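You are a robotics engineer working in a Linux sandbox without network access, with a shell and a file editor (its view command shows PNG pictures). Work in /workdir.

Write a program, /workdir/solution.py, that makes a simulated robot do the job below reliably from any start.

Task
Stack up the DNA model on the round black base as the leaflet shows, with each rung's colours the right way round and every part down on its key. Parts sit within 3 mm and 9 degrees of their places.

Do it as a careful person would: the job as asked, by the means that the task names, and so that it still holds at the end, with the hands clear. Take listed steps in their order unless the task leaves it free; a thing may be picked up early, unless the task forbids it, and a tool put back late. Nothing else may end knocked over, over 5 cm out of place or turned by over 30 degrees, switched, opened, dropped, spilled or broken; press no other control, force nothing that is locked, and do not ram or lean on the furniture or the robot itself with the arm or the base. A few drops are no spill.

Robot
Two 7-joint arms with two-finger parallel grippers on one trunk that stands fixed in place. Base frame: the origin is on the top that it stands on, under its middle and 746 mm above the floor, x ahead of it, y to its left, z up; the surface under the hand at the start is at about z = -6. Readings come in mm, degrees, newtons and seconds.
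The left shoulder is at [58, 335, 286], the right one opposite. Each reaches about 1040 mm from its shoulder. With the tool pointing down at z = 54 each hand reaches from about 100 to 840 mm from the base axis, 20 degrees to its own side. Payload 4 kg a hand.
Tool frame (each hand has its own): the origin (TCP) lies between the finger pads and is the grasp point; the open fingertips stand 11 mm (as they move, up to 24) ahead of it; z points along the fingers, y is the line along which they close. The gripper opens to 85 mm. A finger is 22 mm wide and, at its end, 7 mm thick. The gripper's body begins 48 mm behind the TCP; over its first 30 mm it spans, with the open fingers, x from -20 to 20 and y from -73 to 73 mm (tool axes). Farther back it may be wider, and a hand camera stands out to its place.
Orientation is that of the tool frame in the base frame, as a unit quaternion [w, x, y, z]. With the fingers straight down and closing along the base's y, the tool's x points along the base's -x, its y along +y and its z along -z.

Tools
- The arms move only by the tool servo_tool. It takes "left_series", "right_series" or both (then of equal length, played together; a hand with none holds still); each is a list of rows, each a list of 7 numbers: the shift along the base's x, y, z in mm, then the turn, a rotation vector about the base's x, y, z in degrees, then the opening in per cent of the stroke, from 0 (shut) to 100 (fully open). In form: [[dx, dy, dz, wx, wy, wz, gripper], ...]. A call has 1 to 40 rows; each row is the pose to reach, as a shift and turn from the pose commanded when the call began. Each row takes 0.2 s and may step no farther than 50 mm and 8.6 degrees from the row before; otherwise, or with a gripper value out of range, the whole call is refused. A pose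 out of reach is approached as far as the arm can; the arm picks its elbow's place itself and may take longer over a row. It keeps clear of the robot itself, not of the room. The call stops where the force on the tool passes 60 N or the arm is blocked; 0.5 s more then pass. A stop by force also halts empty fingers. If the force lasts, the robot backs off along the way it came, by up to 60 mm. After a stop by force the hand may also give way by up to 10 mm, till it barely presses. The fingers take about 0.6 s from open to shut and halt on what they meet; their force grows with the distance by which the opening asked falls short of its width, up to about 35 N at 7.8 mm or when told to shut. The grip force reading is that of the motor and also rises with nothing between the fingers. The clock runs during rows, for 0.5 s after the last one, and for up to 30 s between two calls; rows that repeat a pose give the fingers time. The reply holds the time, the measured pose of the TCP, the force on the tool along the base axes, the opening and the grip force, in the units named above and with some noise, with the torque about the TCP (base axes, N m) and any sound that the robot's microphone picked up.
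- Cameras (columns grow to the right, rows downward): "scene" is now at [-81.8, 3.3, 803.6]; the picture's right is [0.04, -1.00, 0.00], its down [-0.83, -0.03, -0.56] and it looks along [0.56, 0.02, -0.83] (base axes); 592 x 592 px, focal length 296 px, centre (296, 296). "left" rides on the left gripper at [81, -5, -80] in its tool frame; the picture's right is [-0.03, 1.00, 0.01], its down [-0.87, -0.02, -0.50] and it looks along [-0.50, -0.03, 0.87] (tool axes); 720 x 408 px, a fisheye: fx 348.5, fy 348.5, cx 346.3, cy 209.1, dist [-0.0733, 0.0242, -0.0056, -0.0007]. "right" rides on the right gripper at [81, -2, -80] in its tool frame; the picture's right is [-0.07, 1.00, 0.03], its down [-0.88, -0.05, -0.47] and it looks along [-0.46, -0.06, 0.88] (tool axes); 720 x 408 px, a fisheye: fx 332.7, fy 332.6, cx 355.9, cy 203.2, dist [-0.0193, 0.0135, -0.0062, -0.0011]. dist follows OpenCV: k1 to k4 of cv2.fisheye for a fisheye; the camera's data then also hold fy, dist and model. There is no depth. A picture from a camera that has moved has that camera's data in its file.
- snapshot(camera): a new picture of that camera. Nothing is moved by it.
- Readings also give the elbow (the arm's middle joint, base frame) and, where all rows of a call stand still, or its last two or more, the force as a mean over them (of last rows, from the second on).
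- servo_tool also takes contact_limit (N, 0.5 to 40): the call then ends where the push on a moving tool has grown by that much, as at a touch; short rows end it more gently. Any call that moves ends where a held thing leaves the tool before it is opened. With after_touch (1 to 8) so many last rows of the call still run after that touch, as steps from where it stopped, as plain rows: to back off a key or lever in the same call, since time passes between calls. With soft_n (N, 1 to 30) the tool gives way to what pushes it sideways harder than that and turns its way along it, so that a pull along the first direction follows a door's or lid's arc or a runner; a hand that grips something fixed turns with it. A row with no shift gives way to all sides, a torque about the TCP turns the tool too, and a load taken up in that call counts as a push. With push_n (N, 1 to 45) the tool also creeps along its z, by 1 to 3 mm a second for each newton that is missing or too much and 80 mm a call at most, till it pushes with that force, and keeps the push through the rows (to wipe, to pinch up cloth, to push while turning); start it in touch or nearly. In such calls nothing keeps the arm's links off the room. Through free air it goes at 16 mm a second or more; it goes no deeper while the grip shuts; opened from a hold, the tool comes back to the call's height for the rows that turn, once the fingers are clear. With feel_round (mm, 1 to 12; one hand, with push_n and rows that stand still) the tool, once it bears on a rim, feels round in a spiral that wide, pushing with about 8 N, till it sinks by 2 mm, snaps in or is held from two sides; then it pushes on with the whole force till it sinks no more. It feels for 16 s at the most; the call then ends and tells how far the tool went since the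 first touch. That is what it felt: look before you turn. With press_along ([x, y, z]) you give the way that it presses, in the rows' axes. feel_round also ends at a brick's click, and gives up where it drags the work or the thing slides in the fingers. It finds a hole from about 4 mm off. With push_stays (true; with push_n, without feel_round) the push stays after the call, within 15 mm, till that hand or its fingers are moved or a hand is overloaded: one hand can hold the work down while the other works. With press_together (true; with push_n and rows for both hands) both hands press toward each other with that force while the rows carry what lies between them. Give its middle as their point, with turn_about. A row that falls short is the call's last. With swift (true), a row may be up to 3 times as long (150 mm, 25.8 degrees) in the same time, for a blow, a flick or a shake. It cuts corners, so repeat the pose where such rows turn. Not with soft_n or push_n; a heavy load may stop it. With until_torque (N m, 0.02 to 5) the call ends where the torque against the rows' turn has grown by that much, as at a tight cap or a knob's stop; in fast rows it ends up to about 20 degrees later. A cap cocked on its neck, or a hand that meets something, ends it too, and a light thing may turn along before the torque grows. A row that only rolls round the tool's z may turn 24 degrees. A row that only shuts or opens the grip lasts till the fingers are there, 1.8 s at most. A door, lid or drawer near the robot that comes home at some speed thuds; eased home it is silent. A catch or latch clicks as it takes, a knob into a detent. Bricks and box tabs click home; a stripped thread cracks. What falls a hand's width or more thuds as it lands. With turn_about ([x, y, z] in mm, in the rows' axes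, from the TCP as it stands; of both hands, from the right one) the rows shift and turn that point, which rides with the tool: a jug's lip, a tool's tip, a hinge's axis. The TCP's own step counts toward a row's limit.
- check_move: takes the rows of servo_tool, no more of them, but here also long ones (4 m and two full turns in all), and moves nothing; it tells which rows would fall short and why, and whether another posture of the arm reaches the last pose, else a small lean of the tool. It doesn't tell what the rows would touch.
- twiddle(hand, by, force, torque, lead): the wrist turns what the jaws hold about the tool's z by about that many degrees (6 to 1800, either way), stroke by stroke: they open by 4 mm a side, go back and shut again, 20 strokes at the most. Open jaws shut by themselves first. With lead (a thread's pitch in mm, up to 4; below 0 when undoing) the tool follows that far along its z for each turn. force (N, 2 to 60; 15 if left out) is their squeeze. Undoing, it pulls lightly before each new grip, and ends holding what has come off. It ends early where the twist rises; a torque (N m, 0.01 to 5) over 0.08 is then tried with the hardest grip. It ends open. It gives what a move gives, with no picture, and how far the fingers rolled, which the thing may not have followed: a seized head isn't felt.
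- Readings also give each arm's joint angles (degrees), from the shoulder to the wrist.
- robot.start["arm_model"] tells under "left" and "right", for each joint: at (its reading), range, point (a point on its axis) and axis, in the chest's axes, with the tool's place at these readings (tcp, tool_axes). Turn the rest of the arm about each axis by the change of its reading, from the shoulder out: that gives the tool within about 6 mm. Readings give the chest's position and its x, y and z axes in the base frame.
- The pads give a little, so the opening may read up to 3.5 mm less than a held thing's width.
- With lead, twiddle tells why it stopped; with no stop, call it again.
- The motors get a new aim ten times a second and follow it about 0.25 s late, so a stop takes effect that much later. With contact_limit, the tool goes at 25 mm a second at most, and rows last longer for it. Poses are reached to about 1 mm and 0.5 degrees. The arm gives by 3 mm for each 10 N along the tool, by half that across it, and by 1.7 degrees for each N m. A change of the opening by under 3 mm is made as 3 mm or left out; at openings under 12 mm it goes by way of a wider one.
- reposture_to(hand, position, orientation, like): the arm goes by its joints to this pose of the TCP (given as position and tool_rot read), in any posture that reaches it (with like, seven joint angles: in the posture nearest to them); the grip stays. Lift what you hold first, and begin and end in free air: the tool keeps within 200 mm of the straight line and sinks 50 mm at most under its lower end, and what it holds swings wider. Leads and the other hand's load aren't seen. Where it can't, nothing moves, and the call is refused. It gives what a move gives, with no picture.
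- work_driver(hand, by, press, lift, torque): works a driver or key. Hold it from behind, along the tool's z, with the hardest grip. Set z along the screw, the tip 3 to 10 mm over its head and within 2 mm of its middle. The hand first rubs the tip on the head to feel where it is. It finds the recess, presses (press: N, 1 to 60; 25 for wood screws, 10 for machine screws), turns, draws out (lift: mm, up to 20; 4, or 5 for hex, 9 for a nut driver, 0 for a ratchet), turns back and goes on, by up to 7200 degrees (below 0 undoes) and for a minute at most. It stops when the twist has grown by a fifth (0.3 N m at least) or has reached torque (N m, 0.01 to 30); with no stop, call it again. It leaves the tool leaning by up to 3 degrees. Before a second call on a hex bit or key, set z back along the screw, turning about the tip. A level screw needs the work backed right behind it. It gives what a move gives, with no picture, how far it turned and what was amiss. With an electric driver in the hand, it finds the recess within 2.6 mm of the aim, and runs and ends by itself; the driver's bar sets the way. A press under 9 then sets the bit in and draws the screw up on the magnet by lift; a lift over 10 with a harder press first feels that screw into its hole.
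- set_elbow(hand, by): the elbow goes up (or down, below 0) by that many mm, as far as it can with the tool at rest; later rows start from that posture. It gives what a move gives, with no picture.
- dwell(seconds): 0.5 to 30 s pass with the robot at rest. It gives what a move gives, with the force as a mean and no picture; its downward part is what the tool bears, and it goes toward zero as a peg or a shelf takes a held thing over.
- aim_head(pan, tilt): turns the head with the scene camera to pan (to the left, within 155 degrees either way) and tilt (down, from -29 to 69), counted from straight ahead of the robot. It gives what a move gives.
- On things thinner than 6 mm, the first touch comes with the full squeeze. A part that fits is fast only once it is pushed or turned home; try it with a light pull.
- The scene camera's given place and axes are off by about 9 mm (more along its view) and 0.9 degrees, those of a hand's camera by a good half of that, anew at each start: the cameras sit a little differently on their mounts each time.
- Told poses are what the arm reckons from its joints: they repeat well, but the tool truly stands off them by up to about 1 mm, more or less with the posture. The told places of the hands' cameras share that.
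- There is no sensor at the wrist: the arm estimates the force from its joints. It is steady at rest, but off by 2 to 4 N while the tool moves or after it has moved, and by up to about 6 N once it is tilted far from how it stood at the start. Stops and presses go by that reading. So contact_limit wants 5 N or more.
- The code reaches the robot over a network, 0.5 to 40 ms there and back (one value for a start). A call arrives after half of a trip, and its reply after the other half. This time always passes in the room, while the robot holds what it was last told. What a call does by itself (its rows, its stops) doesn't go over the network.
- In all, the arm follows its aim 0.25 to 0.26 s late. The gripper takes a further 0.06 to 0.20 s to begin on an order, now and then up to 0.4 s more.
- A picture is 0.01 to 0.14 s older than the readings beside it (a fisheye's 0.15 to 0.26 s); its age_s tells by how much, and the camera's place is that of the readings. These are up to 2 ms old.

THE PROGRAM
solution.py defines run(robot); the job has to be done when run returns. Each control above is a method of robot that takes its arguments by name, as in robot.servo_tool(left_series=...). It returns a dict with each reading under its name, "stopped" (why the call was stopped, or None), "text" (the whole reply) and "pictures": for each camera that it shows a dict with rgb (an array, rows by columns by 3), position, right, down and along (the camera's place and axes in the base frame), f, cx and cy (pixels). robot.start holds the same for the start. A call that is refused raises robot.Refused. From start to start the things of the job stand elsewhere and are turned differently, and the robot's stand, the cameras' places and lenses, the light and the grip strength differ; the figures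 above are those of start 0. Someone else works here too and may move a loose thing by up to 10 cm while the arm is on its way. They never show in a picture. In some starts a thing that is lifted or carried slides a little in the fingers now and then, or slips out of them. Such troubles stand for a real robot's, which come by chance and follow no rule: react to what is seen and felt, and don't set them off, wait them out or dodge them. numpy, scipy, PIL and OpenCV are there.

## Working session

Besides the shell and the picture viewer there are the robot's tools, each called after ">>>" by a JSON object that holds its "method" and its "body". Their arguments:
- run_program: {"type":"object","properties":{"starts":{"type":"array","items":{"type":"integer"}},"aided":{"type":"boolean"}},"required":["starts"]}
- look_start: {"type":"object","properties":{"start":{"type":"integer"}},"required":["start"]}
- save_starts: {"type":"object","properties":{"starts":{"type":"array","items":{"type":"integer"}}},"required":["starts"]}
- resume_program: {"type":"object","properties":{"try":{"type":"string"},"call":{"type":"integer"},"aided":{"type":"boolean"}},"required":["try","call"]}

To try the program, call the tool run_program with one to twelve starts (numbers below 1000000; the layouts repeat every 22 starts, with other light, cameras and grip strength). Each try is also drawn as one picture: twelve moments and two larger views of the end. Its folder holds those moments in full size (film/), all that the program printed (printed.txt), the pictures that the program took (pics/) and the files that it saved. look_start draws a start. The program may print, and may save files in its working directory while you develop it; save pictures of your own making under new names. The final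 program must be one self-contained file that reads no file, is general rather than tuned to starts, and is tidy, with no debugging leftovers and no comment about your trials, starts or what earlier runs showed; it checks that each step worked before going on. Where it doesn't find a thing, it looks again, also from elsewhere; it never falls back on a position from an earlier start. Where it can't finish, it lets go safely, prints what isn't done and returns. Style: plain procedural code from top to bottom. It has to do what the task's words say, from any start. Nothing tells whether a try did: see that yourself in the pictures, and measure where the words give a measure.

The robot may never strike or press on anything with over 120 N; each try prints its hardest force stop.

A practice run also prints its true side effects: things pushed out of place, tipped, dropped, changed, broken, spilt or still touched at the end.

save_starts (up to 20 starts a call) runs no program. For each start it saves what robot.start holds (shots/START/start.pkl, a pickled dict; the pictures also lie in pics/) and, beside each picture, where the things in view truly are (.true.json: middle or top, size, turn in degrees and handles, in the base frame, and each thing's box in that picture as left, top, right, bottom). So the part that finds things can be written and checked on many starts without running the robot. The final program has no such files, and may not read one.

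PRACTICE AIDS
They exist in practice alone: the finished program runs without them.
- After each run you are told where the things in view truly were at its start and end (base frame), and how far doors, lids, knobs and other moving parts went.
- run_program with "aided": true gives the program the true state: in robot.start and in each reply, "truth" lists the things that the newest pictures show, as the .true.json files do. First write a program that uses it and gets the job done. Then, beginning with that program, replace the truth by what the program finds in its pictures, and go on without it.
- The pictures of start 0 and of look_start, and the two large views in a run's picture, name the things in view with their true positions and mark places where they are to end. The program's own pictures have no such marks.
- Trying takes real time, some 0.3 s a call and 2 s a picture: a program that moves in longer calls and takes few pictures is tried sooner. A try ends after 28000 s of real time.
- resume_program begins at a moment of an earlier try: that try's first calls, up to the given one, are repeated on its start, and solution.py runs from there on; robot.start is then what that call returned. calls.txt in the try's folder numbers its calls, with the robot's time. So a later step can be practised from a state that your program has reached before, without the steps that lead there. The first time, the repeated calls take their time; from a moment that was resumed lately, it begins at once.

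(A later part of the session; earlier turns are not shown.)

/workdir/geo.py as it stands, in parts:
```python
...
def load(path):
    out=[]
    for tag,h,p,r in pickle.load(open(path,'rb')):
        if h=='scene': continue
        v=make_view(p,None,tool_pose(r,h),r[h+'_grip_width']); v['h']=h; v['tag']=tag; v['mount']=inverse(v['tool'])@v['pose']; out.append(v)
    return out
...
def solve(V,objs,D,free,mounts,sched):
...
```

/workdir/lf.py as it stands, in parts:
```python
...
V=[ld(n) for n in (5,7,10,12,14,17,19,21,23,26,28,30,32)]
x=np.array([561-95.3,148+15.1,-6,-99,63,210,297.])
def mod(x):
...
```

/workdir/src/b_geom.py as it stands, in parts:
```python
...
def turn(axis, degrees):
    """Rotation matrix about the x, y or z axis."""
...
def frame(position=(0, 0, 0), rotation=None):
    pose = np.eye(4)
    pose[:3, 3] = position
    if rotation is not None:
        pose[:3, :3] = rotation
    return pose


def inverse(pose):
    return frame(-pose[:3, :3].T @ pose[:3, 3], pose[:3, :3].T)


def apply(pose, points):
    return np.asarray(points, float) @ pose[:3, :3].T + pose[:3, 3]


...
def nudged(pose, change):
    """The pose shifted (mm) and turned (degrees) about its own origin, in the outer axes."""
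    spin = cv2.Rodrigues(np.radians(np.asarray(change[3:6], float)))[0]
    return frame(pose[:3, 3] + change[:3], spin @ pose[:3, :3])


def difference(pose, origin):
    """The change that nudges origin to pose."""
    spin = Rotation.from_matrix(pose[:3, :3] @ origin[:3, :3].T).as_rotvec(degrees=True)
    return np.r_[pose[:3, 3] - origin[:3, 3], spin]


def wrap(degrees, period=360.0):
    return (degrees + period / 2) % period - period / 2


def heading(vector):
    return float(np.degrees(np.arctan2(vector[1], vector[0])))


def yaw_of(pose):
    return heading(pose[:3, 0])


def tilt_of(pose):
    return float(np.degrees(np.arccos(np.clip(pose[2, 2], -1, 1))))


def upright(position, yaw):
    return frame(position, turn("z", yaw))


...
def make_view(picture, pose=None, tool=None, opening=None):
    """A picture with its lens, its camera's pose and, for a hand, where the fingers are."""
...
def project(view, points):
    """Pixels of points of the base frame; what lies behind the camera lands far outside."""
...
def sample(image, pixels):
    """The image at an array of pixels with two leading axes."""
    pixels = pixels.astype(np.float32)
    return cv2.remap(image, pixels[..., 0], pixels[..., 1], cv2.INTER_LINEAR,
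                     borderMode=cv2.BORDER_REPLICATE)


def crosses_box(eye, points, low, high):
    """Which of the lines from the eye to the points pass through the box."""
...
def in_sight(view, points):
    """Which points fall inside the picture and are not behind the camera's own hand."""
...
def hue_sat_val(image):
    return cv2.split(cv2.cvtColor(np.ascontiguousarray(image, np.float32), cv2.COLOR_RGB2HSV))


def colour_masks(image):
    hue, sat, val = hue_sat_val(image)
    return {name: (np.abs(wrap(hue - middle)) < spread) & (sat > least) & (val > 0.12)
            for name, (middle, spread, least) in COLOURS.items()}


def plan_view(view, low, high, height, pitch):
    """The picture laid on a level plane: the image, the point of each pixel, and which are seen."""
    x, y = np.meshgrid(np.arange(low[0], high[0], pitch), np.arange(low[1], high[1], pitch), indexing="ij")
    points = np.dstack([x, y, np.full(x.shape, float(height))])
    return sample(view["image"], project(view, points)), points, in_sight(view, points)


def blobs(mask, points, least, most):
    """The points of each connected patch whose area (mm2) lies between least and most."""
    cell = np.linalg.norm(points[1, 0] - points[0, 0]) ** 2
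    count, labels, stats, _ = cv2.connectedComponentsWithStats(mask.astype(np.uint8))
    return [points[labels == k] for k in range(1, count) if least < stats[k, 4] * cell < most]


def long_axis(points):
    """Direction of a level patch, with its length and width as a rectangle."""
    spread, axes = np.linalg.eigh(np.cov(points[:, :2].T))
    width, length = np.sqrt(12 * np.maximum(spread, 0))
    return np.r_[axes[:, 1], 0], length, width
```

View /workdir/v/a.png

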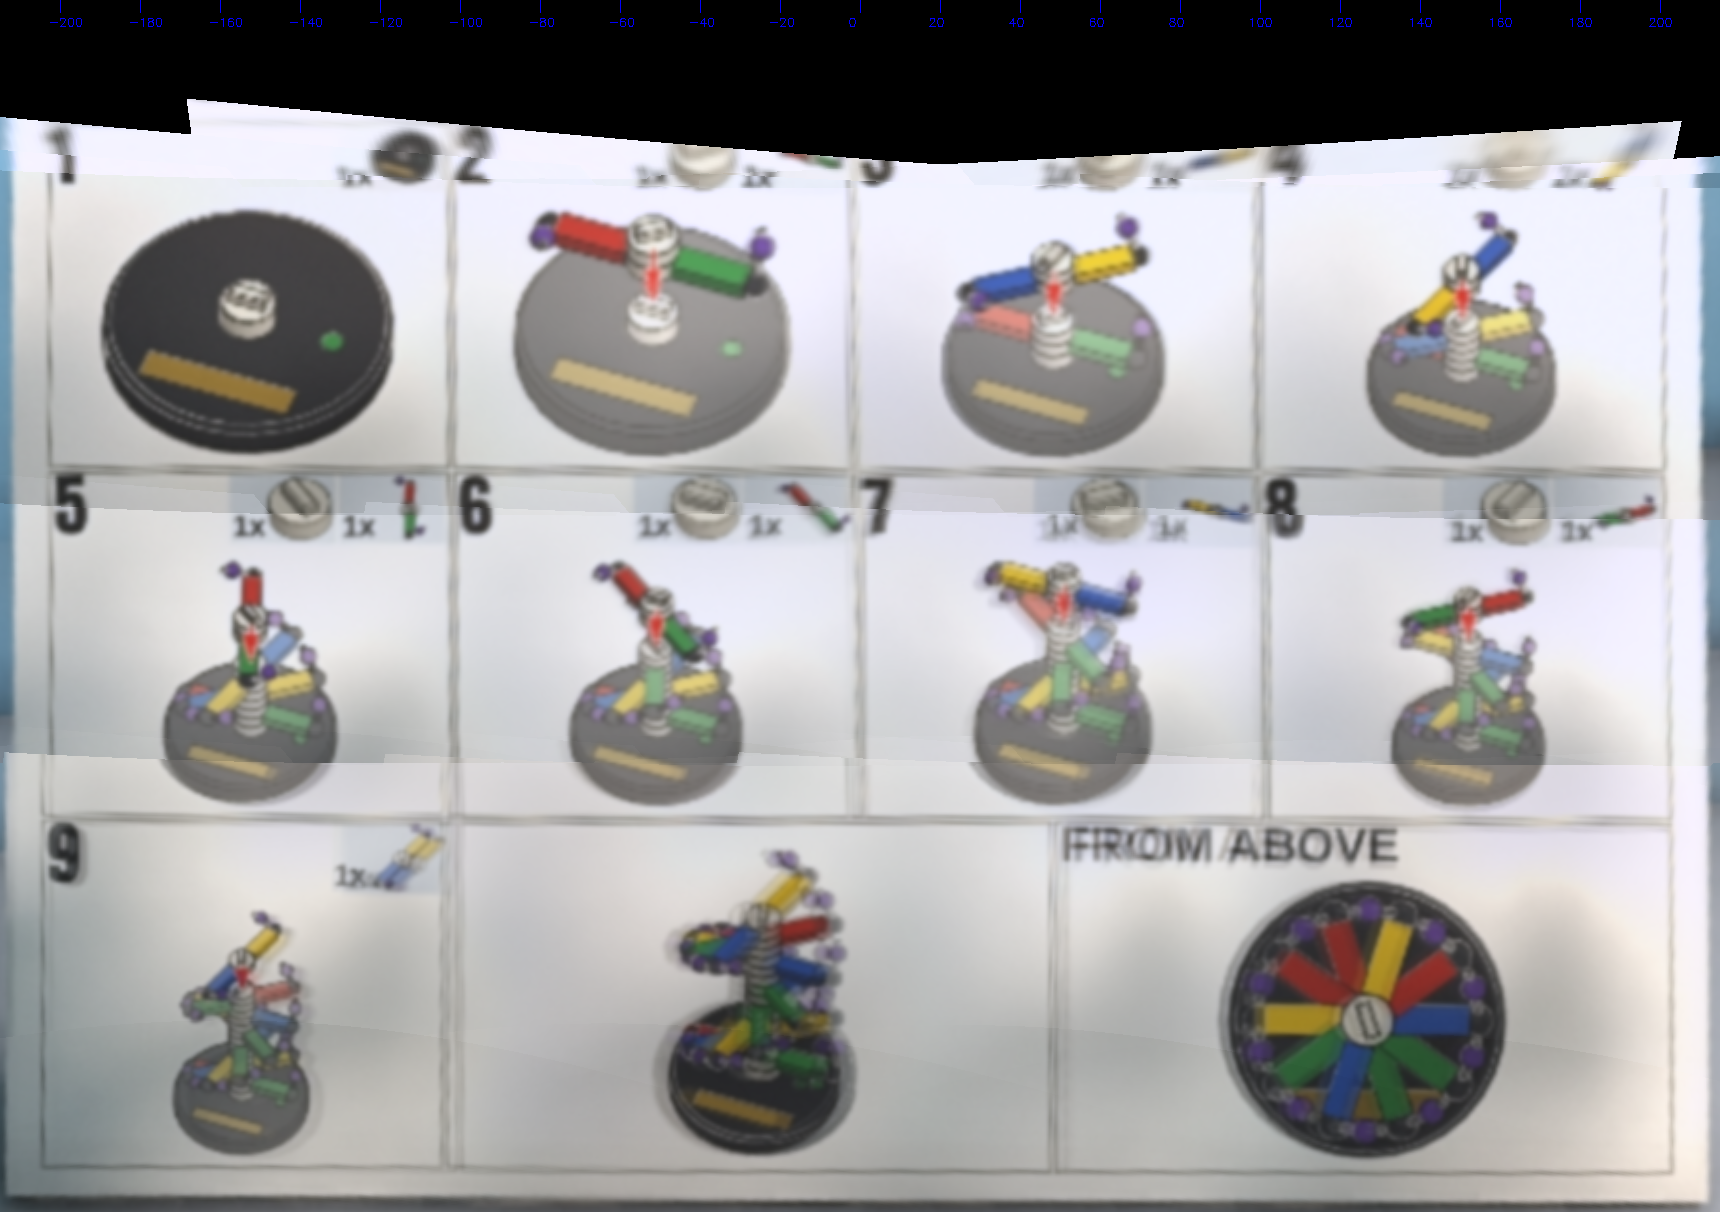

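```bash
cd /workdir; cat > src/a_head.py <<'E'
"""Stacks the DNA model on its base in the order that the leaflet shows.

The head camera finds the base and the leaflet. Each hand then calibrates its camera on the base,
one hand reads the leaflet, and both survey the parts. Every part is measured close up, taken by
its hub, measured again in the fingers and lowered onto the key by touch; its seat is checked by
depth and by sight before the next one is fetched. Units are mm, degrees and newtons.
"""
import cv2
import numpy as np
from scipy.optimize import least_squares
from scipy.spatial.transform import Rotation

HANDS = ("left", "right")
UP = np.array([0.0, 0.0, 1.0])

# The kit at nominal size; its true scale is measured on the base.
BASE_RADIUS, BASE_RIM, BASE_TOP, POST_TOP = 65.0, 15.2, 18.6, 29.8
LABEL = ((-35.1, -47.1), (35.1, -47.1), (35.1, -32.9), (-35.1, -32.9))
HUB_RADIUS, HUB_HEIGHT = 12.5, 10.0
KEY_LENGTH, KEY_WIDTH, KEY_HEIGHT = 18.0, 7.0, 6.2
RUNG_REACH, RUNG_HEIGHT = 58.5, 21.0
TWIST = 36.0
BOARD_HEIGHT = 8.0

# Hue, its spread and the least saturation of each colour.
COLOURS = {"red": (355, 16, 0.4), "green": (125, 38, 0.28), "blue": (217, 20, 0.42),
           "yellow": (50, 13, 0.42), "purple": (268, 24, 0.25), "wood": (32, 15, 0.2)}
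PARTNER = {"red": "green", "green": "red", "yellow": "blue", "blue": "yellow"}
# A rung is named after the colour of the arm along its x axis.
RUNGS = ("green", "blue")

# The leaflet's print, measured from the middle of its foot: the pictured bases (middle, half
# axes, darkness), and in each step the new rung's two arms, the one that leads the helix first.
SHEET_WIDTH, SHEET_HEIGHT, SHEET_SLOPE, SHEET_DEPTH = 420.0, 297.0, 62.0, 195.0
SHEET_DISCS = ((-153, 217.2, 36.5, 30.5, 1), (-52, 214.2, 34.5, 28.5, 0.5), (48.3, 209, 28, 23.3, 0.5),
               (150.3, 205.5, 23.7, 19.7, 0.5), (-152.5, 117.3, 21.7, 18, 0.5), (-51, 117, 21.7, 18, 0.5),
               (51, 117.5, 22.2, 18.5, 0.5), (152.2, 114.5, 19.2, 16, 0.5), (-154.5, 25.5, 17, 14.2, 0.5),
               (-25.7, 30.5, 22.5, 19.2, 1), (126.5, 45.3, 34.7, 34.7, 0.8))
SHEET_ARMS = (((-37, 232), (-67.5, 241)), ((61.2, 234), (35.5, 229.2)), ((158.5, 236.5), (143.5, 223.2)),
              ((-152, 152.5), (-153.5, 134)), ((-58, 154.5), (-44.8, 140.5)), ((40.5, 155.8), (60.8, 149.8)),
              ((143, 146), (160.8, 149.5)), ((-159.8, 54.8), (-148.8, 64.5)))
E
cat > src/c_vision.py <<'E'


# ---------------------------------------------------------------- fitting shapes to edges

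def oval_edge(middle, radii, count, first=0.0, last=360.0):
    """Points and tangents along a level ellipse."""
    angle = np.radians(first + (last - first) * (np.arange(count) + 0.5) / count)
    a, b = np.broadcast_to(radii, 2)
    points = np.asarray(middle, float) + np.c_[a * np.cos(angle), b * np.sin(angle), 0 * angle]
    return np.c_[points, -a * np.sin(angle), b * np.cos(angle), 0 * angle]


def line_edge(start, end, count):
    start, end = np.asarray(start, float), np.asarray(end, float)
    points = start + (end - start) * np.linspace(0.1, 0.9, count)[:, None]
    return np.c_[points, np.tile(end - start, (count, 1))]


def ball_edge(middle, radius, eye):
    toward = (eye - middle) / np.linalg.norm(eye - middle)
    first = np.cross(toward, (1, 0.1, 0))
    first /= np.linalg.norm(first)
    axes = np.array([first, np.cross(toward, first), toward])
    ring = oval_edge((0, 0, 0), radius, 18)
    return np.c_[middle + ring[:, :3] @ axes, ring[:, 3:] @ axes]


def polygon_edge(corners, height, counts):
    return np.vstack([line_edge((*corners[k], height), (*corners[(k + 1) % 4], height), counts[k % 2])
                      for k in range(4)])


def unhidden(edge, eye, boxes, yaw=0.0):
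    """The edge without what lies behind these boxes, which stand turned by yaw."""
    axes = turn("z", yaw)
    for low, high in boxes:
        edge = edge[~crosses_box(eye @ axes, edge[:, :3] @ axes, low, high)]
    return edge


def hub_edge(top, key_yaw, eye):
    half = np.array([KEY_LENGTH / 2 + 0.4, KEY_WIDTH / 2 + 0.4, 0])
    key = (top * UP - half, (top + KEY_HEIGHT) * UP + half)
    return unhidden(oval_edge((0, 0, top), HUB_RADIUS, 48), eye, [key], key_yaw)


def rung_half_edge(eye):
    """The outline of the arm along +x, with its two balls."""
    hub, arm = ((-12, -11, 0), (12, 11, 12)), ((12, -7, 1), (48.5, 7, 9.3))
    ball, rod = ((43, 9, 9.5), (56, 21.5, 21)), ((47, 3, 5), (54, 10, 13))
    sides = []
    for y in (-6.6, 6.6):
        z = 1.8 if eye[1] * np.sign(y) > 6.6 else 9.1
        sides.append(line_edge((13, y, z), (48, y, z), 12))
    purple = ball_edge(np.array([49.5, 15.3, 15.2]), 5.7, eye)
    black = ball_edge(np.array([52.1, 0, 4.6]), 6.1, eye)
    return np.vstack([unhidden(np.vstack(sides), eye, [hub, ball, rod]),
                      unhidden(black[black[:, 0] > 49.5], eye, [hub, arm, ball, rod]),
                      unhidden(purple, eye, [((46, 19, 16), (51, 24.5, 21))])])


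def outline(kind, eye):
    """The edges of a thing as seen from the eye, in its own frame: rows of point and tangent."""
    if kind == "leaflet":
        half = SHEET_WIDTH / 2
        edges = [polygon_edge(((-half, 0), (half, 0), (half, SHEET_HEIGHT), (-half, SHEET_HEIGHT)), 0, (24, 24))]
        edges += [oval_edge((x, y, 0), (a, b), 20, 150, 390) for x, y, a, b, _ in SHEET_DISCS]
    elif kind == "base":
        edges = [oval_edge((0, 0, BASE_RIM), BASE_RADIUS - 0.2, 80), polygon_edge(LABEL, BASE_TOP, (18, 6)),
                 oval_edge((40, 0, BASE_TOP), 5, 20), hub_edge(POST_TOP, 0, eye)]
    elif kind == "spacer":
        edges = [hub_edge(HUB_HEIGHT, 0, eye)]
        away = np.hypot(eye[0], eye[1])
        if away > 3 * HUB_RADIUS:
            front, spread = heading(eye), np.degrees(np.arccos(HUB_RADIUS / away))
            edges.append(oval_edge((0, 0, 0), HUB_RADIUS, 14, front - spread, front + spread))
            for side in (-spread, spread):
                foot = turn("z", front + side)[:, 0] * HUB_RADIUS
                edges.append(line_edge(foot, foot + HUB_HEIGHT * UP, 3))
    else:
        mirror = np.array([-1, -1, 1])
        edges = [hub_edge(HUB_HEIGHT, TWIST, eye), rung_half_edge(eye),
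                 rung_half_edge(eye * mirror) * np.tile(mirror, 2)]
    return np.vstack(edges)


def match_edges(kind, view, pose, scale, reach):
    """Looks across each model edge for the picture's edge within reach (pixels).

    Gives the model points, the pixels found, the edge normals and a weight for each.
    """
    edge = outline(kind, apply(inverse(pose), view["pose"][:3, 3]) / scale)
    local = edge[:, :3] * scale
    points = apply(pose, local)
    pixels = project(view, points)
    along = project(view, points + 0.01 * edge[:, 3:] @ pose[:3, :3].T) - pixels
    along /= np.linalg.norm(along, axis=1, keepdims=True) + 1e-12
    normal = along[:, ::-1] * (1, -1)
    steps = np.arange(-reach - 1, reach + 1.01, 0.5)
    line = pixels[:, None] + normal[:, None] * steps[None, :, None]
    profile = sum(sample(view["image"], line + k * along[:, None]) for k in (-1, 0, 1)) / 3
    slope = np.linalg.norm(profile[:, 2:] - profile[:, :-2], axis=2)
    peak = (slope[:, 1:-1] >= slope[:, 2:]) & (slope[:, 1:-1] > slope[:, :-2])
    steps = steps[2:-2]
    merit = slope[:, 1:-1] * peak * np.exp(-0.5 * (steps / reach) ** 2)
    row, best = np.arange(len(merit)), merit.argmax(1)
    before, at, after = slope[row, best], slope[row, best + 1], slope[row, best + 2]
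    offset = steps[best] + peak[row, best] * 0.25 * (before - after) / np.minimum(before - 2 * at + after, -1e-6)
    weight = np.clip(merit[row, best] / 0.04, 0, 1) ** 2
    seen = in_sight(view, points)
    return local[seen], (pixels + normal * offset[:, None])[seen], normal[seen], weight[seen]


def edge_errors(views, matches, pose, grow=1.0):
    return np.concatenate([((project(view, apply(pose, local * grow)) - found) * normal).sum(1)
                           for view, (local, found, normal, _) in zip(views, matches)])


def fit(kind, views, guess, scale, slack, reaches=(7, 5, 3, 2, 1.5)):
    """Fits a thing's outline to the views; slack tells how far each coordinate may be off the guess.

    Gives the pose and, of the worst view, the share of the outline that lies on an edge.
    """
    pose, firmness = guess, 1 / np.asarray(slack, float) ** 2
    for reach in reaches:
        matches = [match_edges(kind, view, pose, scale, reach) for view in views]
        weight = np.concatenate([match[3] for match in matches])
        if weight.sum() < 6:
            return guess, 0.0
        error = edge_errors(views, matches, pose)
        slopes = np.array([edge_errors(views, matches, nudged(pose, 0.01 * axis)) - error
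                           for axis in np.eye(6)]).T / 0.01
        change, trust = np.zeros(6), weight
        for _ in range(6):
            change = -np.linalg.solve(slopes.T @ (slopes * trust[:, None]) + np.diag(firmness),
                                      slopes.T @ (trust * error) + firmness * difference(pose, guess))
            trust = weight / (1 + ((error + slopes @ change) / (0.45 * reach)) ** 2) ** 2
        pose = nudged(pose, change)
    shares = [np.sum((np.abs(edge_errors([view], [match], pose)) < 1) * np.sqrt(match[3])) / max(len(match[3]), 25)
              for view, match in zip(views, matches)]
    return pose, float(min(shares))


def key_direction(views, pose, scale):
    """The yaw of a spacer's key within the pose's frame, by its long edges, and how clear it is."""
    span = np.arange(-13, 13.01, 0.33)
    along, across = np.meshgrid(np.arange(-7, 7.01, 0.5), span, indexing="ij")
    angles = np.arange(0, 180, 2.0)
    merit = np.zeros(len(angles))
    for view in views:
        eye = apply(inverse(pose), view["pose"][:3, 3]) / scale
        height = HUB_HEIGHT + KEY_HEIGHT / 2
        shade = np.log(view["image"].mean(2) + 0.08)
        for k, angle in enumerate(angles):
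            local = np.dstack([along, across, np.full(along.shape, height)]) @ turn("z", angle).T
            on_hub = local + (local - eye) * (height - HUB_HEIGHT) / (eye[2] - height)
            inside = np.clip(HUB_RADIUS - 1 - np.hypot(on_hub[..., 0], on_hub[..., 1]), 0, 1)
            sideways = abs(eye @ turn("z", angle)[:, 1]) / (eye[2] - height)
            inside *= np.clip(KEY_WIDTH / 2 + sideways * KEY_HEIGHT / 2 + 2 - np.abs(across), 0, 1)
            patch = sample(shade, project(view, apply(pose, local * scale)))
            step = np.gradient(patch - cv2.GaussianBlur(patch, (0, 0), 4), axis=1)
            merit[k] += np.sum(np.sum(np.tanh(step / 0.03) * inside, axis=0) ** 2)
    best = int(merit.argmax())
    off = wrap(angles - angles[best], 180)
    weight = np.maximum(merit - 0.85 * merit[best], 0) * (np.abs(off) < 12)
    return angles[best] + weight @ off / weight.sum(), merit[best] / merit[np.abs(off) > 25].max()


# ---------------------------------------------------------------- finding things

def ring_score(shade, seen, radius, softness):
    """For each pixel, how well a circle of that radius (pixels) round it is brighter inside."""
    slope = np.gradient(cv2.GaussianBlur(shade, (0, 0), 1.0))
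    size = np.hypot(*slope) + softness
    span = np.arange(-int(radius) - 4, int(radius) + 5)
    offsets = np.meshgrid(span, span, indexing="ij")
    away = np.hypot(*offsets) + 1e-6
    ring = np.exp(-0.5 * (away - radius) ** 2)
    ring /= ring.sum()
    return -sum(cv2.filter2D((part / size * seen).astype(np.float32), -1, ring * offset / away,
                             borderType=cv2.BORDER_CONSTANT) for part, offset in zip(slope, offsets))


def find_base(view, low, high, table, scales):
    """The dark disc with its yellow label: its pose, its scale and how clear it is."""
    pitch = 2.0
    image, points, seen = plan_view(view, low, high, table + BASE_RIM, pitch)
    dark = -np.log(image.mean(2) + 0.05)
    scores = np.array([ring_score(dark, seen, BASE_RADIUS * scale / pitch, 0.03) for scale in scales])
    size, row, column = np.unravel_index(scores.argmax(), scores.shape)
    middle, scale = np.r_[points[row, column, :2], table], scales[size]
    label = np.array([(x, y, BASE_TOP) for x in np.linspace(-33, 33, 15) for y in (-45, -40, -35)]) * scale
    yaws = np.arange(0, 360, 1.5)
    spots = np.array([apply(upright(middle, yaw), label) for yaw in yaws])
    colour = sample(view["image"], project(view, spots))
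    yellow = (colour[..., :2].min(-1) - 0.75 * colour[..., 2]).mean(1)
    return upright(middle, yaws[yellow.argmax()]), scale, float(scores.max())


def sheet_pose(position, yaw):
    return frame(position, turn("z", yaw) @ turn("x", SHEET_SLOPE))


def find_leaflet(view, table, middle, spread, yaws):
    """The pose of the leaflet's face, by its pattern of dark discs on white, and how well it matches."""
    spots, shades = [], []
    for x, y, a, b, darkness in SHEET_DISCS:
        for dx, dy in ((-0.6, 0), (0.6, -0.2), (0.2, -0.65)):
            spots.append((x + dx * a, y + dy * b, 0))
            shades.append(-darkness)
        spots += [(x - a - 9, y, 0), (x + a + 9, y, 0), (x - a - 4, y - b + 4, 0), (x + a + 4, y - b + 4, 0)]
        shades += [0, 0, 0, 0]
    shades = np.array(shades) - np.mean(shades)
    shades /= np.linalg.norm(shades)
    grey = view["image"].mean(2)
    best, match = sheet_pose((*middle[:2], table), yaws[0]), -1.0
    for pitch in (spread / 25, spread / 125):
        span = np.arange(-spread, spread + 0.1, pitch)
        places = np.array([(middle[0] + x, middle[1] + y, table) for x in span for y in span])
        for yaw in yaws:
            seen = sample(grey, project(view, places[:, None] + apply(sheet_pose((0, 0, 0), yaw), spots)))
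            seen -= seen.mean(1, keepdims=True)
            scores = seen @ shades / (np.linalg.norm(seen, axis=1) + 0.1)
            if scores.max() > match:
                best, match = sheet_pose(places[scores.argmax()], yaw), float(scores.max())
        middle, spread, yaws = best[:3, 3], 2 * pitch, yaw_of(best) + np.arange(-4, 4.1, 1.0)
    return best, match


def read_step(view, sheet, step):
    """The colour that leads in one step of the leaflet, and how clearly it does."""
    spots = apply(sheet, [[(x + dx, y + dy, 0) for dx in (-1, 0, 1) for dy in (-1, 0, 1)]
                          for x, y in SHEET_ARMS[step]])
    if not in_sight(view, spots).all():
        return None, 0.0
    lead, other = np.log(sample(view["image"], project(view, spots)).mean(1) + 0.03)
    tint = lead - other - np.mean(lead - other)
    red, yellow = tint @ (0.77, -0.62, -0.15), tint @ (0.58, 0.21, -0.79)
    clarity = abs(abs(red) - abs(yellow)) / (np.linalg.norm(tint) + 0.15)
    if abs(red) > abs(yellow):
        return ("red" if red > 0 else "green"), clarity
    return ("yellow" if yellow > 0 else "blue"), clarity


def share_of(mask, points, places):
    """The share of these places at which the mask of a plan view is set."""
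    pitch = points[1, 0, 0] - points[0, 0, 0]
    index = np.rint((np.asarray(places)[:, :2] - points[0, 0, :2]) / pitch).astype(int)
    inside = ((index >= 0) & (index < mask.shape)).all(1)
    return mask[index[inside, 0], index[inside, 1]].sum() / len(index)


def spot_rungs(image, points, seen, scale):
    """Rungs in a plan view, as (kind, middle, yaw): a coloured bar, a white hub, the partner's bar."""
    masks = {name: mask & seen for name, mask in colour_masks(image).items()}
    pale = (hue_sat_val(image)[1] < 0.27) & seen
    hub = oval_edge((0, 0, 0), 6 * scale, 12)[:, :3]
    arm = np.array([(x, y, 0) for x in range(18, 44, 3) for y in (-4, 0, 4)]) * scale
    found = []
    for colour in ("blue", "red", "green"):
        solid = cv2.morphologyEx(masks[colour].astype(np.uint8), cv2.MORPH_CLOSE, np.ones((5, 5), np.uint8))
        solid = cv2.morphologyEx(solid, cv2.MORPH_OPEN, np.ones((3, 3), np.uint8))
        partners = points[masks[PARTNER[colour]]]
        for patch in blobs(solid, points, 200, 1100):
            axis, length, width = long_axis(patch)
            if not (22 < length < 56 and 7 < width < 28):
                continue
            near = patch.mean(0)
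            for way in (axis, -axis):
                pose = upright(near + 30 * scale * way, heading(way))
                if (share_of(pale, points, apply(pose, hub)) < 0.7
                        or share_of(masks[PARTNER[colour]], points, apply(pose, arm)) < 0.3):
                    continue
                local = np.abs(apply(inverse(pose), partners) / scale - (30, 0, 0))
                far = partners[(local[:, 0] < 20) & (local[:, 1] < 12)].mean(0)
                kind = colour if colour in RUNGS else PARTNER[colour]
                middle = (near + far) / 2
                if all(np.linalg.norm(middle - other[1]) > 12 for other in found):
                    found.append((kind, middle, heading(near - far) + (0 if kind == colour else 180)))
    return found


def spot_discs(image, points, seen, scale):
    """The middles of white discs of a hub's size in a plan view, leaving out those that bear arms."""
    pitch = points[1, 0, 0] - points[0, 0, 0]
    score = ring_score(np.log(image.min(2) + 0.1), seen, HUB_RADIUS * scale / pitch, 0.012 * pitch)
    peaks = (score == cv2.dilate(score, np.ones((13, 13), np.uint8))) & (score > 0.42) & seen
    masks = colour_masks(image)
    coloured = masks["red"] | masks["green"] | masks["blue"]
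    pale = hue_sat_val(image)[1] < 0.27
    inner, outer = (oval_edge((0, 0, 0), radius * scale, 36)[:, :3] for radius in (7, 17))
    return [middle for middle in points[peaks]
            if share_of(pale, points, middle + inner) > 0.7 and share_of(coloured, points, middle + outer) < 0.08]


def spot_parts(view, low, high, table, scale):
    """The parts that a view shows within an area, each roughly fitted."""
    foot = table + BOARD_HEIGHT * 0.6
    image, points, seen = plan_view(view, low, high, foot + HUB_HEIGHT * scale, 1.25)
    spots = spot_rungs(image, points, seen, scale)
    spots += [("spacer", middle, 0.0) for middle in spot_discs(image, points, seen, scale)
              if all(np.linalg.norm(middle - rung[1]) > 18 for rung in spots)]
    parts = []
    for kind, middle, yaw in spots:
        pose, share = fit(kind, [view], upright((*middle[:2], foot), yaw), scale, (8, 8, 0.5, 2, 2, 10), (5, 3, 2))
        if share > 0.35:
            parts.append({"kind": kind, "pose": pose, "share": share})
    return parts
E
cat > t_scene.py <<'E'
import pickle,json,time
for f in 'a_head b_geom c_vision'.split(): exec(open(f'src/{f}.py').read())
for s in range(26):
    st=pickle.load(open(f'shots/{s}/start.pkl','rb'));v=make_view(st['pictures']['scene']);t=time.time()
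    b,sc,q=find_base(v,(60,-400),(560,500),-4,np.arange(.9,1.13,.03));t1=time.time()
    l,m=find_leaflet(v,-4,(520,30),300,np.arange(-135,-44,4.));l2,q2=fit('leaflet',[v],l,1,(20,20,10,1,1,5),(4,3,2))
    T=[t for t in json.load(open(f'shots/{s}/pics/000_scene.true.json'))['things']];L=[t for t in T if 'leaf' in t['name']];e=''
    if L:
        a=np.radians(L[0]['yaw']);o=np.array(L[0]['centre'])-96.5*np.array([-np.sin(a),np.cos(a),0])-[0,0,132];e=((l2[:3,3]-o).round(),round(yaw_of(l2)-L[0]['yaw'],1))
    print(s,b[:2,3].round(),round(yaw_of(b)),round(sc,2),round([t for t in T if 'rung' in t['name']][0]['size'][0]/116.3,2),round(q,2),'|',round(m,2),round(q2,2),e,round(t1-t,1),round(time.time()-t1,1))
E
python3 t_scene.py
cat > lf2.py <<'E'
exec(open('lf.py').read().split('x=np.array')[0])
for f in 'a_head b_geom c_vision'.split(): exec(open(f'src/{f}.py').read())
F0=frame([467.4,160.9,-2.4],turn('z',-98.6)@turn('x',60.1));F=F0
Dd=np.array(SHEET_DISCS)[:,:4];arms=apply(F0,np.c_[np.array(SHEET_ARMS).reshape(-1,2),np.zeros(16)])
def m(x):
    w,h=x[6:8];return np.vstack([polygon_edge(((-w,0),(w,0),(w,h),(-w,h)),0,(24,24))]+[oval_edge((a,b,0),(c,d),20,150,390) for a,b,c,d in x[8:].reshape(-1,4)]),nudged(F0,x)
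x=np.r_[np.zeros(6),211,300,Dd.ravel()]
for R in (6,4,3,2):
    E,F=m(x);ob=[edges(v,apply(F,E[:,:3]),E[:,3:]@F[:3,:3].T*.01,R) for v in V]
    def f(x):
        E,F=m(x);P=apply(F,E[:,:3]);return np.concatenate([((project(v,P)-q)*n).sum(1)*w for v,(q,n,w) in zip(V,ob)])
    x=least_squares(f,x,loss='cauchy',f_scale=R/4,max_nfev=15).x
F=m(x)[1];print(F[:3,3],yaw_of(F),tilt_of(F),x[6:8]);print((x[8:].reshape(-1,4)*210/x[6]).round(1).tolist())
N=x[8:].reshape(-1,4)*210/x[6];print([(np.array(SHEET_ARMS[k])+N[k+1,:2]-Dd[k+1,:2]-[0,N[k+1,3]-Dd[k+1,3]]).round(1).tolist() for k in range(8)])
E
python3 lf2.py
```

```text
0 [272. -10.] -112 0.99 0.98 0.79 | 0.88 0.9 (array([ 8., -7.,  5.]), 0.8) 0.1 0.4
1 [254.  26.] -120 0.96 0.98 0.81 | 0.91 0.92 (array([ 5.,  5., -7.]), 1.3) 0.1 0.3
2 [246.  78.] -128 0.99 1.01 0.78 | 0.84 0.91 (array([ 3.,  8., -8.]), 1.2) 0.1 0.3
3 [234. 152.] -119 1.02 1.0 0.79 | 0.87 0.89  0.1 0.4
4 [248.  32.] -92 0.96 0.99 0.8 | 0.61 0.88 (array([ 6.,  2., -6.]), -0.3) 0.1 0.3
5 [290.  26.] -54 0.96 0.95 0.81 | 0.64 0.88 (array([ 1.,  4., 18.]), 1.3) 0.1 0.3
6 [236. 142.] -94 1.05 1.07 0.82 | 0.88 0.92 (array([  6.,  21., -15.]), 0.9) 0.1 0.3
7 [250.  74.] -112 0.93 0.94 0.79 | 0.73 0.83 (array([13.,  2., -2.]), 1.4) 0.1 0.4
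8 [362.  32.] -78 1.02 0.98 0.82 | 0.91 0.92  0.1 0.3
9 [238. 120.] -110 0.99 0.97 0.77 | 0.74 0.86 (array([ 4., -3.,  3.]), -0.1) 0.1 0.4
10 [276.  40.] -40 0.96 0.96 0.79 | 0.56 0.87  0.1 0.3
11 [212. 108.] -85 1.05 1.02 0.81 | 0.72 0.86 (array([-7., -2.,  5.]), -0.1) 0.1 0.4
12 [306.   4.] -134 0.99 0.95 0.8 | 0.9 0.93 (array([10.,  4., 12.]), 1.6) 0.1 0.3
13 [266.  34.] -94 1.02 1.03 0.8 | 0.86 0.92 (array([19.,  0., -3.]), 0.0) 0.1 0.4
14 [224.  88.] -96 1.02 1.0 0.79 | 0.67 0.82 (array([-10.,  -4.,   6.]), 0.5) 0.1 0.4
15 [282.   8.] -66 0.99 0.97 0.81 | 0.67 0.84 (array([-9., -5.,  0.]), -0.3) 0.1 0.4
16 [232.  36.] -110 1.05 1.05 0.77 | 0.6 0.86 (array([17., -7., 10.]), 1.2) 0.1 0.4
17 [270. 124.] -154 1.05 1.05 0.8 | 0.86 0.94 (array([16.,  1.,  8.]), 0.1) 0.1 0.4
18 [318. -32.] -74 0.99 0.99 0.77 | 0.78 0.94 (array([-10.,  10.,   6.]), 1.5) 0.1 0.4
19 [226. 172.] -88 1.08 1.06 0.8 | 0.91 0.91  0.1 0.4
20 [252. 100.] -115 0.99 0.95 0.79 | 0.59 0.86 (array([11.,  7., 24.]), 0.1) 0.1 0.3
21 [216.  90.] -70 1.02 1.01 0.81 | 0.87 0.88  0.1 0.4
22 [274. -14.] -114 0.99 0.98 0.82 | 0.8 0.88 (array([ 17., -15.,   1.]), -0.2) 0.1 0.4
23 [254.  28.] -120 0.99 0.98 0.83 | 0.83 0.93 (array([-1.,  6.,  0.]), 0.4) 0.1 0.4
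24 [248.  68.] -129 1.02 1.01 0.82 | 0.88 0.92 (array([-1., -6.,  6.]), 0.5) 0.1 0.3
25 [252. 154.] -120 1.02 1.0 0.8 | 0.74 0.84 (array([14., 10., 23.]), -0.2) 0.1 0.4
[467.22276028 160.75373052  -2.36147636] -98.55859426390842 60.15767754675913 [211.55556953 300.86591382]
[[-151.5, 215.5, 36.6, 30.0], [-51.3, 213.6, 34.9, 28.7], [49.4, 208.2, 28.2, 22.8], [150.4, 204.8, 23.9, 19.1], [-151.5, 115.9, 22.0, 17.9], [-50.9, 115.6, 21.8, 17.8], [49.9, 116.2, 22.6, 18.3], [150.9, 113.5, 19.3, 15.6], [-153.8, 25.5, 17.1, 14.4], [-26.0, 29.8, 23.4, 18.6], [125.7, 44.8, 34.4, 34.1]]
[[[-36.3, 231.1], [-66.8, 240.1]], [[62.3, 233.7], [36.6, 228.9]], [[158.6, 236.4], [143.6, 223.1]], [[-151.0, 151.2], [-152.5, 132.7]], [[-57.9, 153.4], [-44.7, 139.4]], [[39.4, 154.7], [59.7, 148.7]], [[141.7, 145.4], [159.5, 148.9]], [[-159.1, 54.6], [-148.1, 64.3]]]
```

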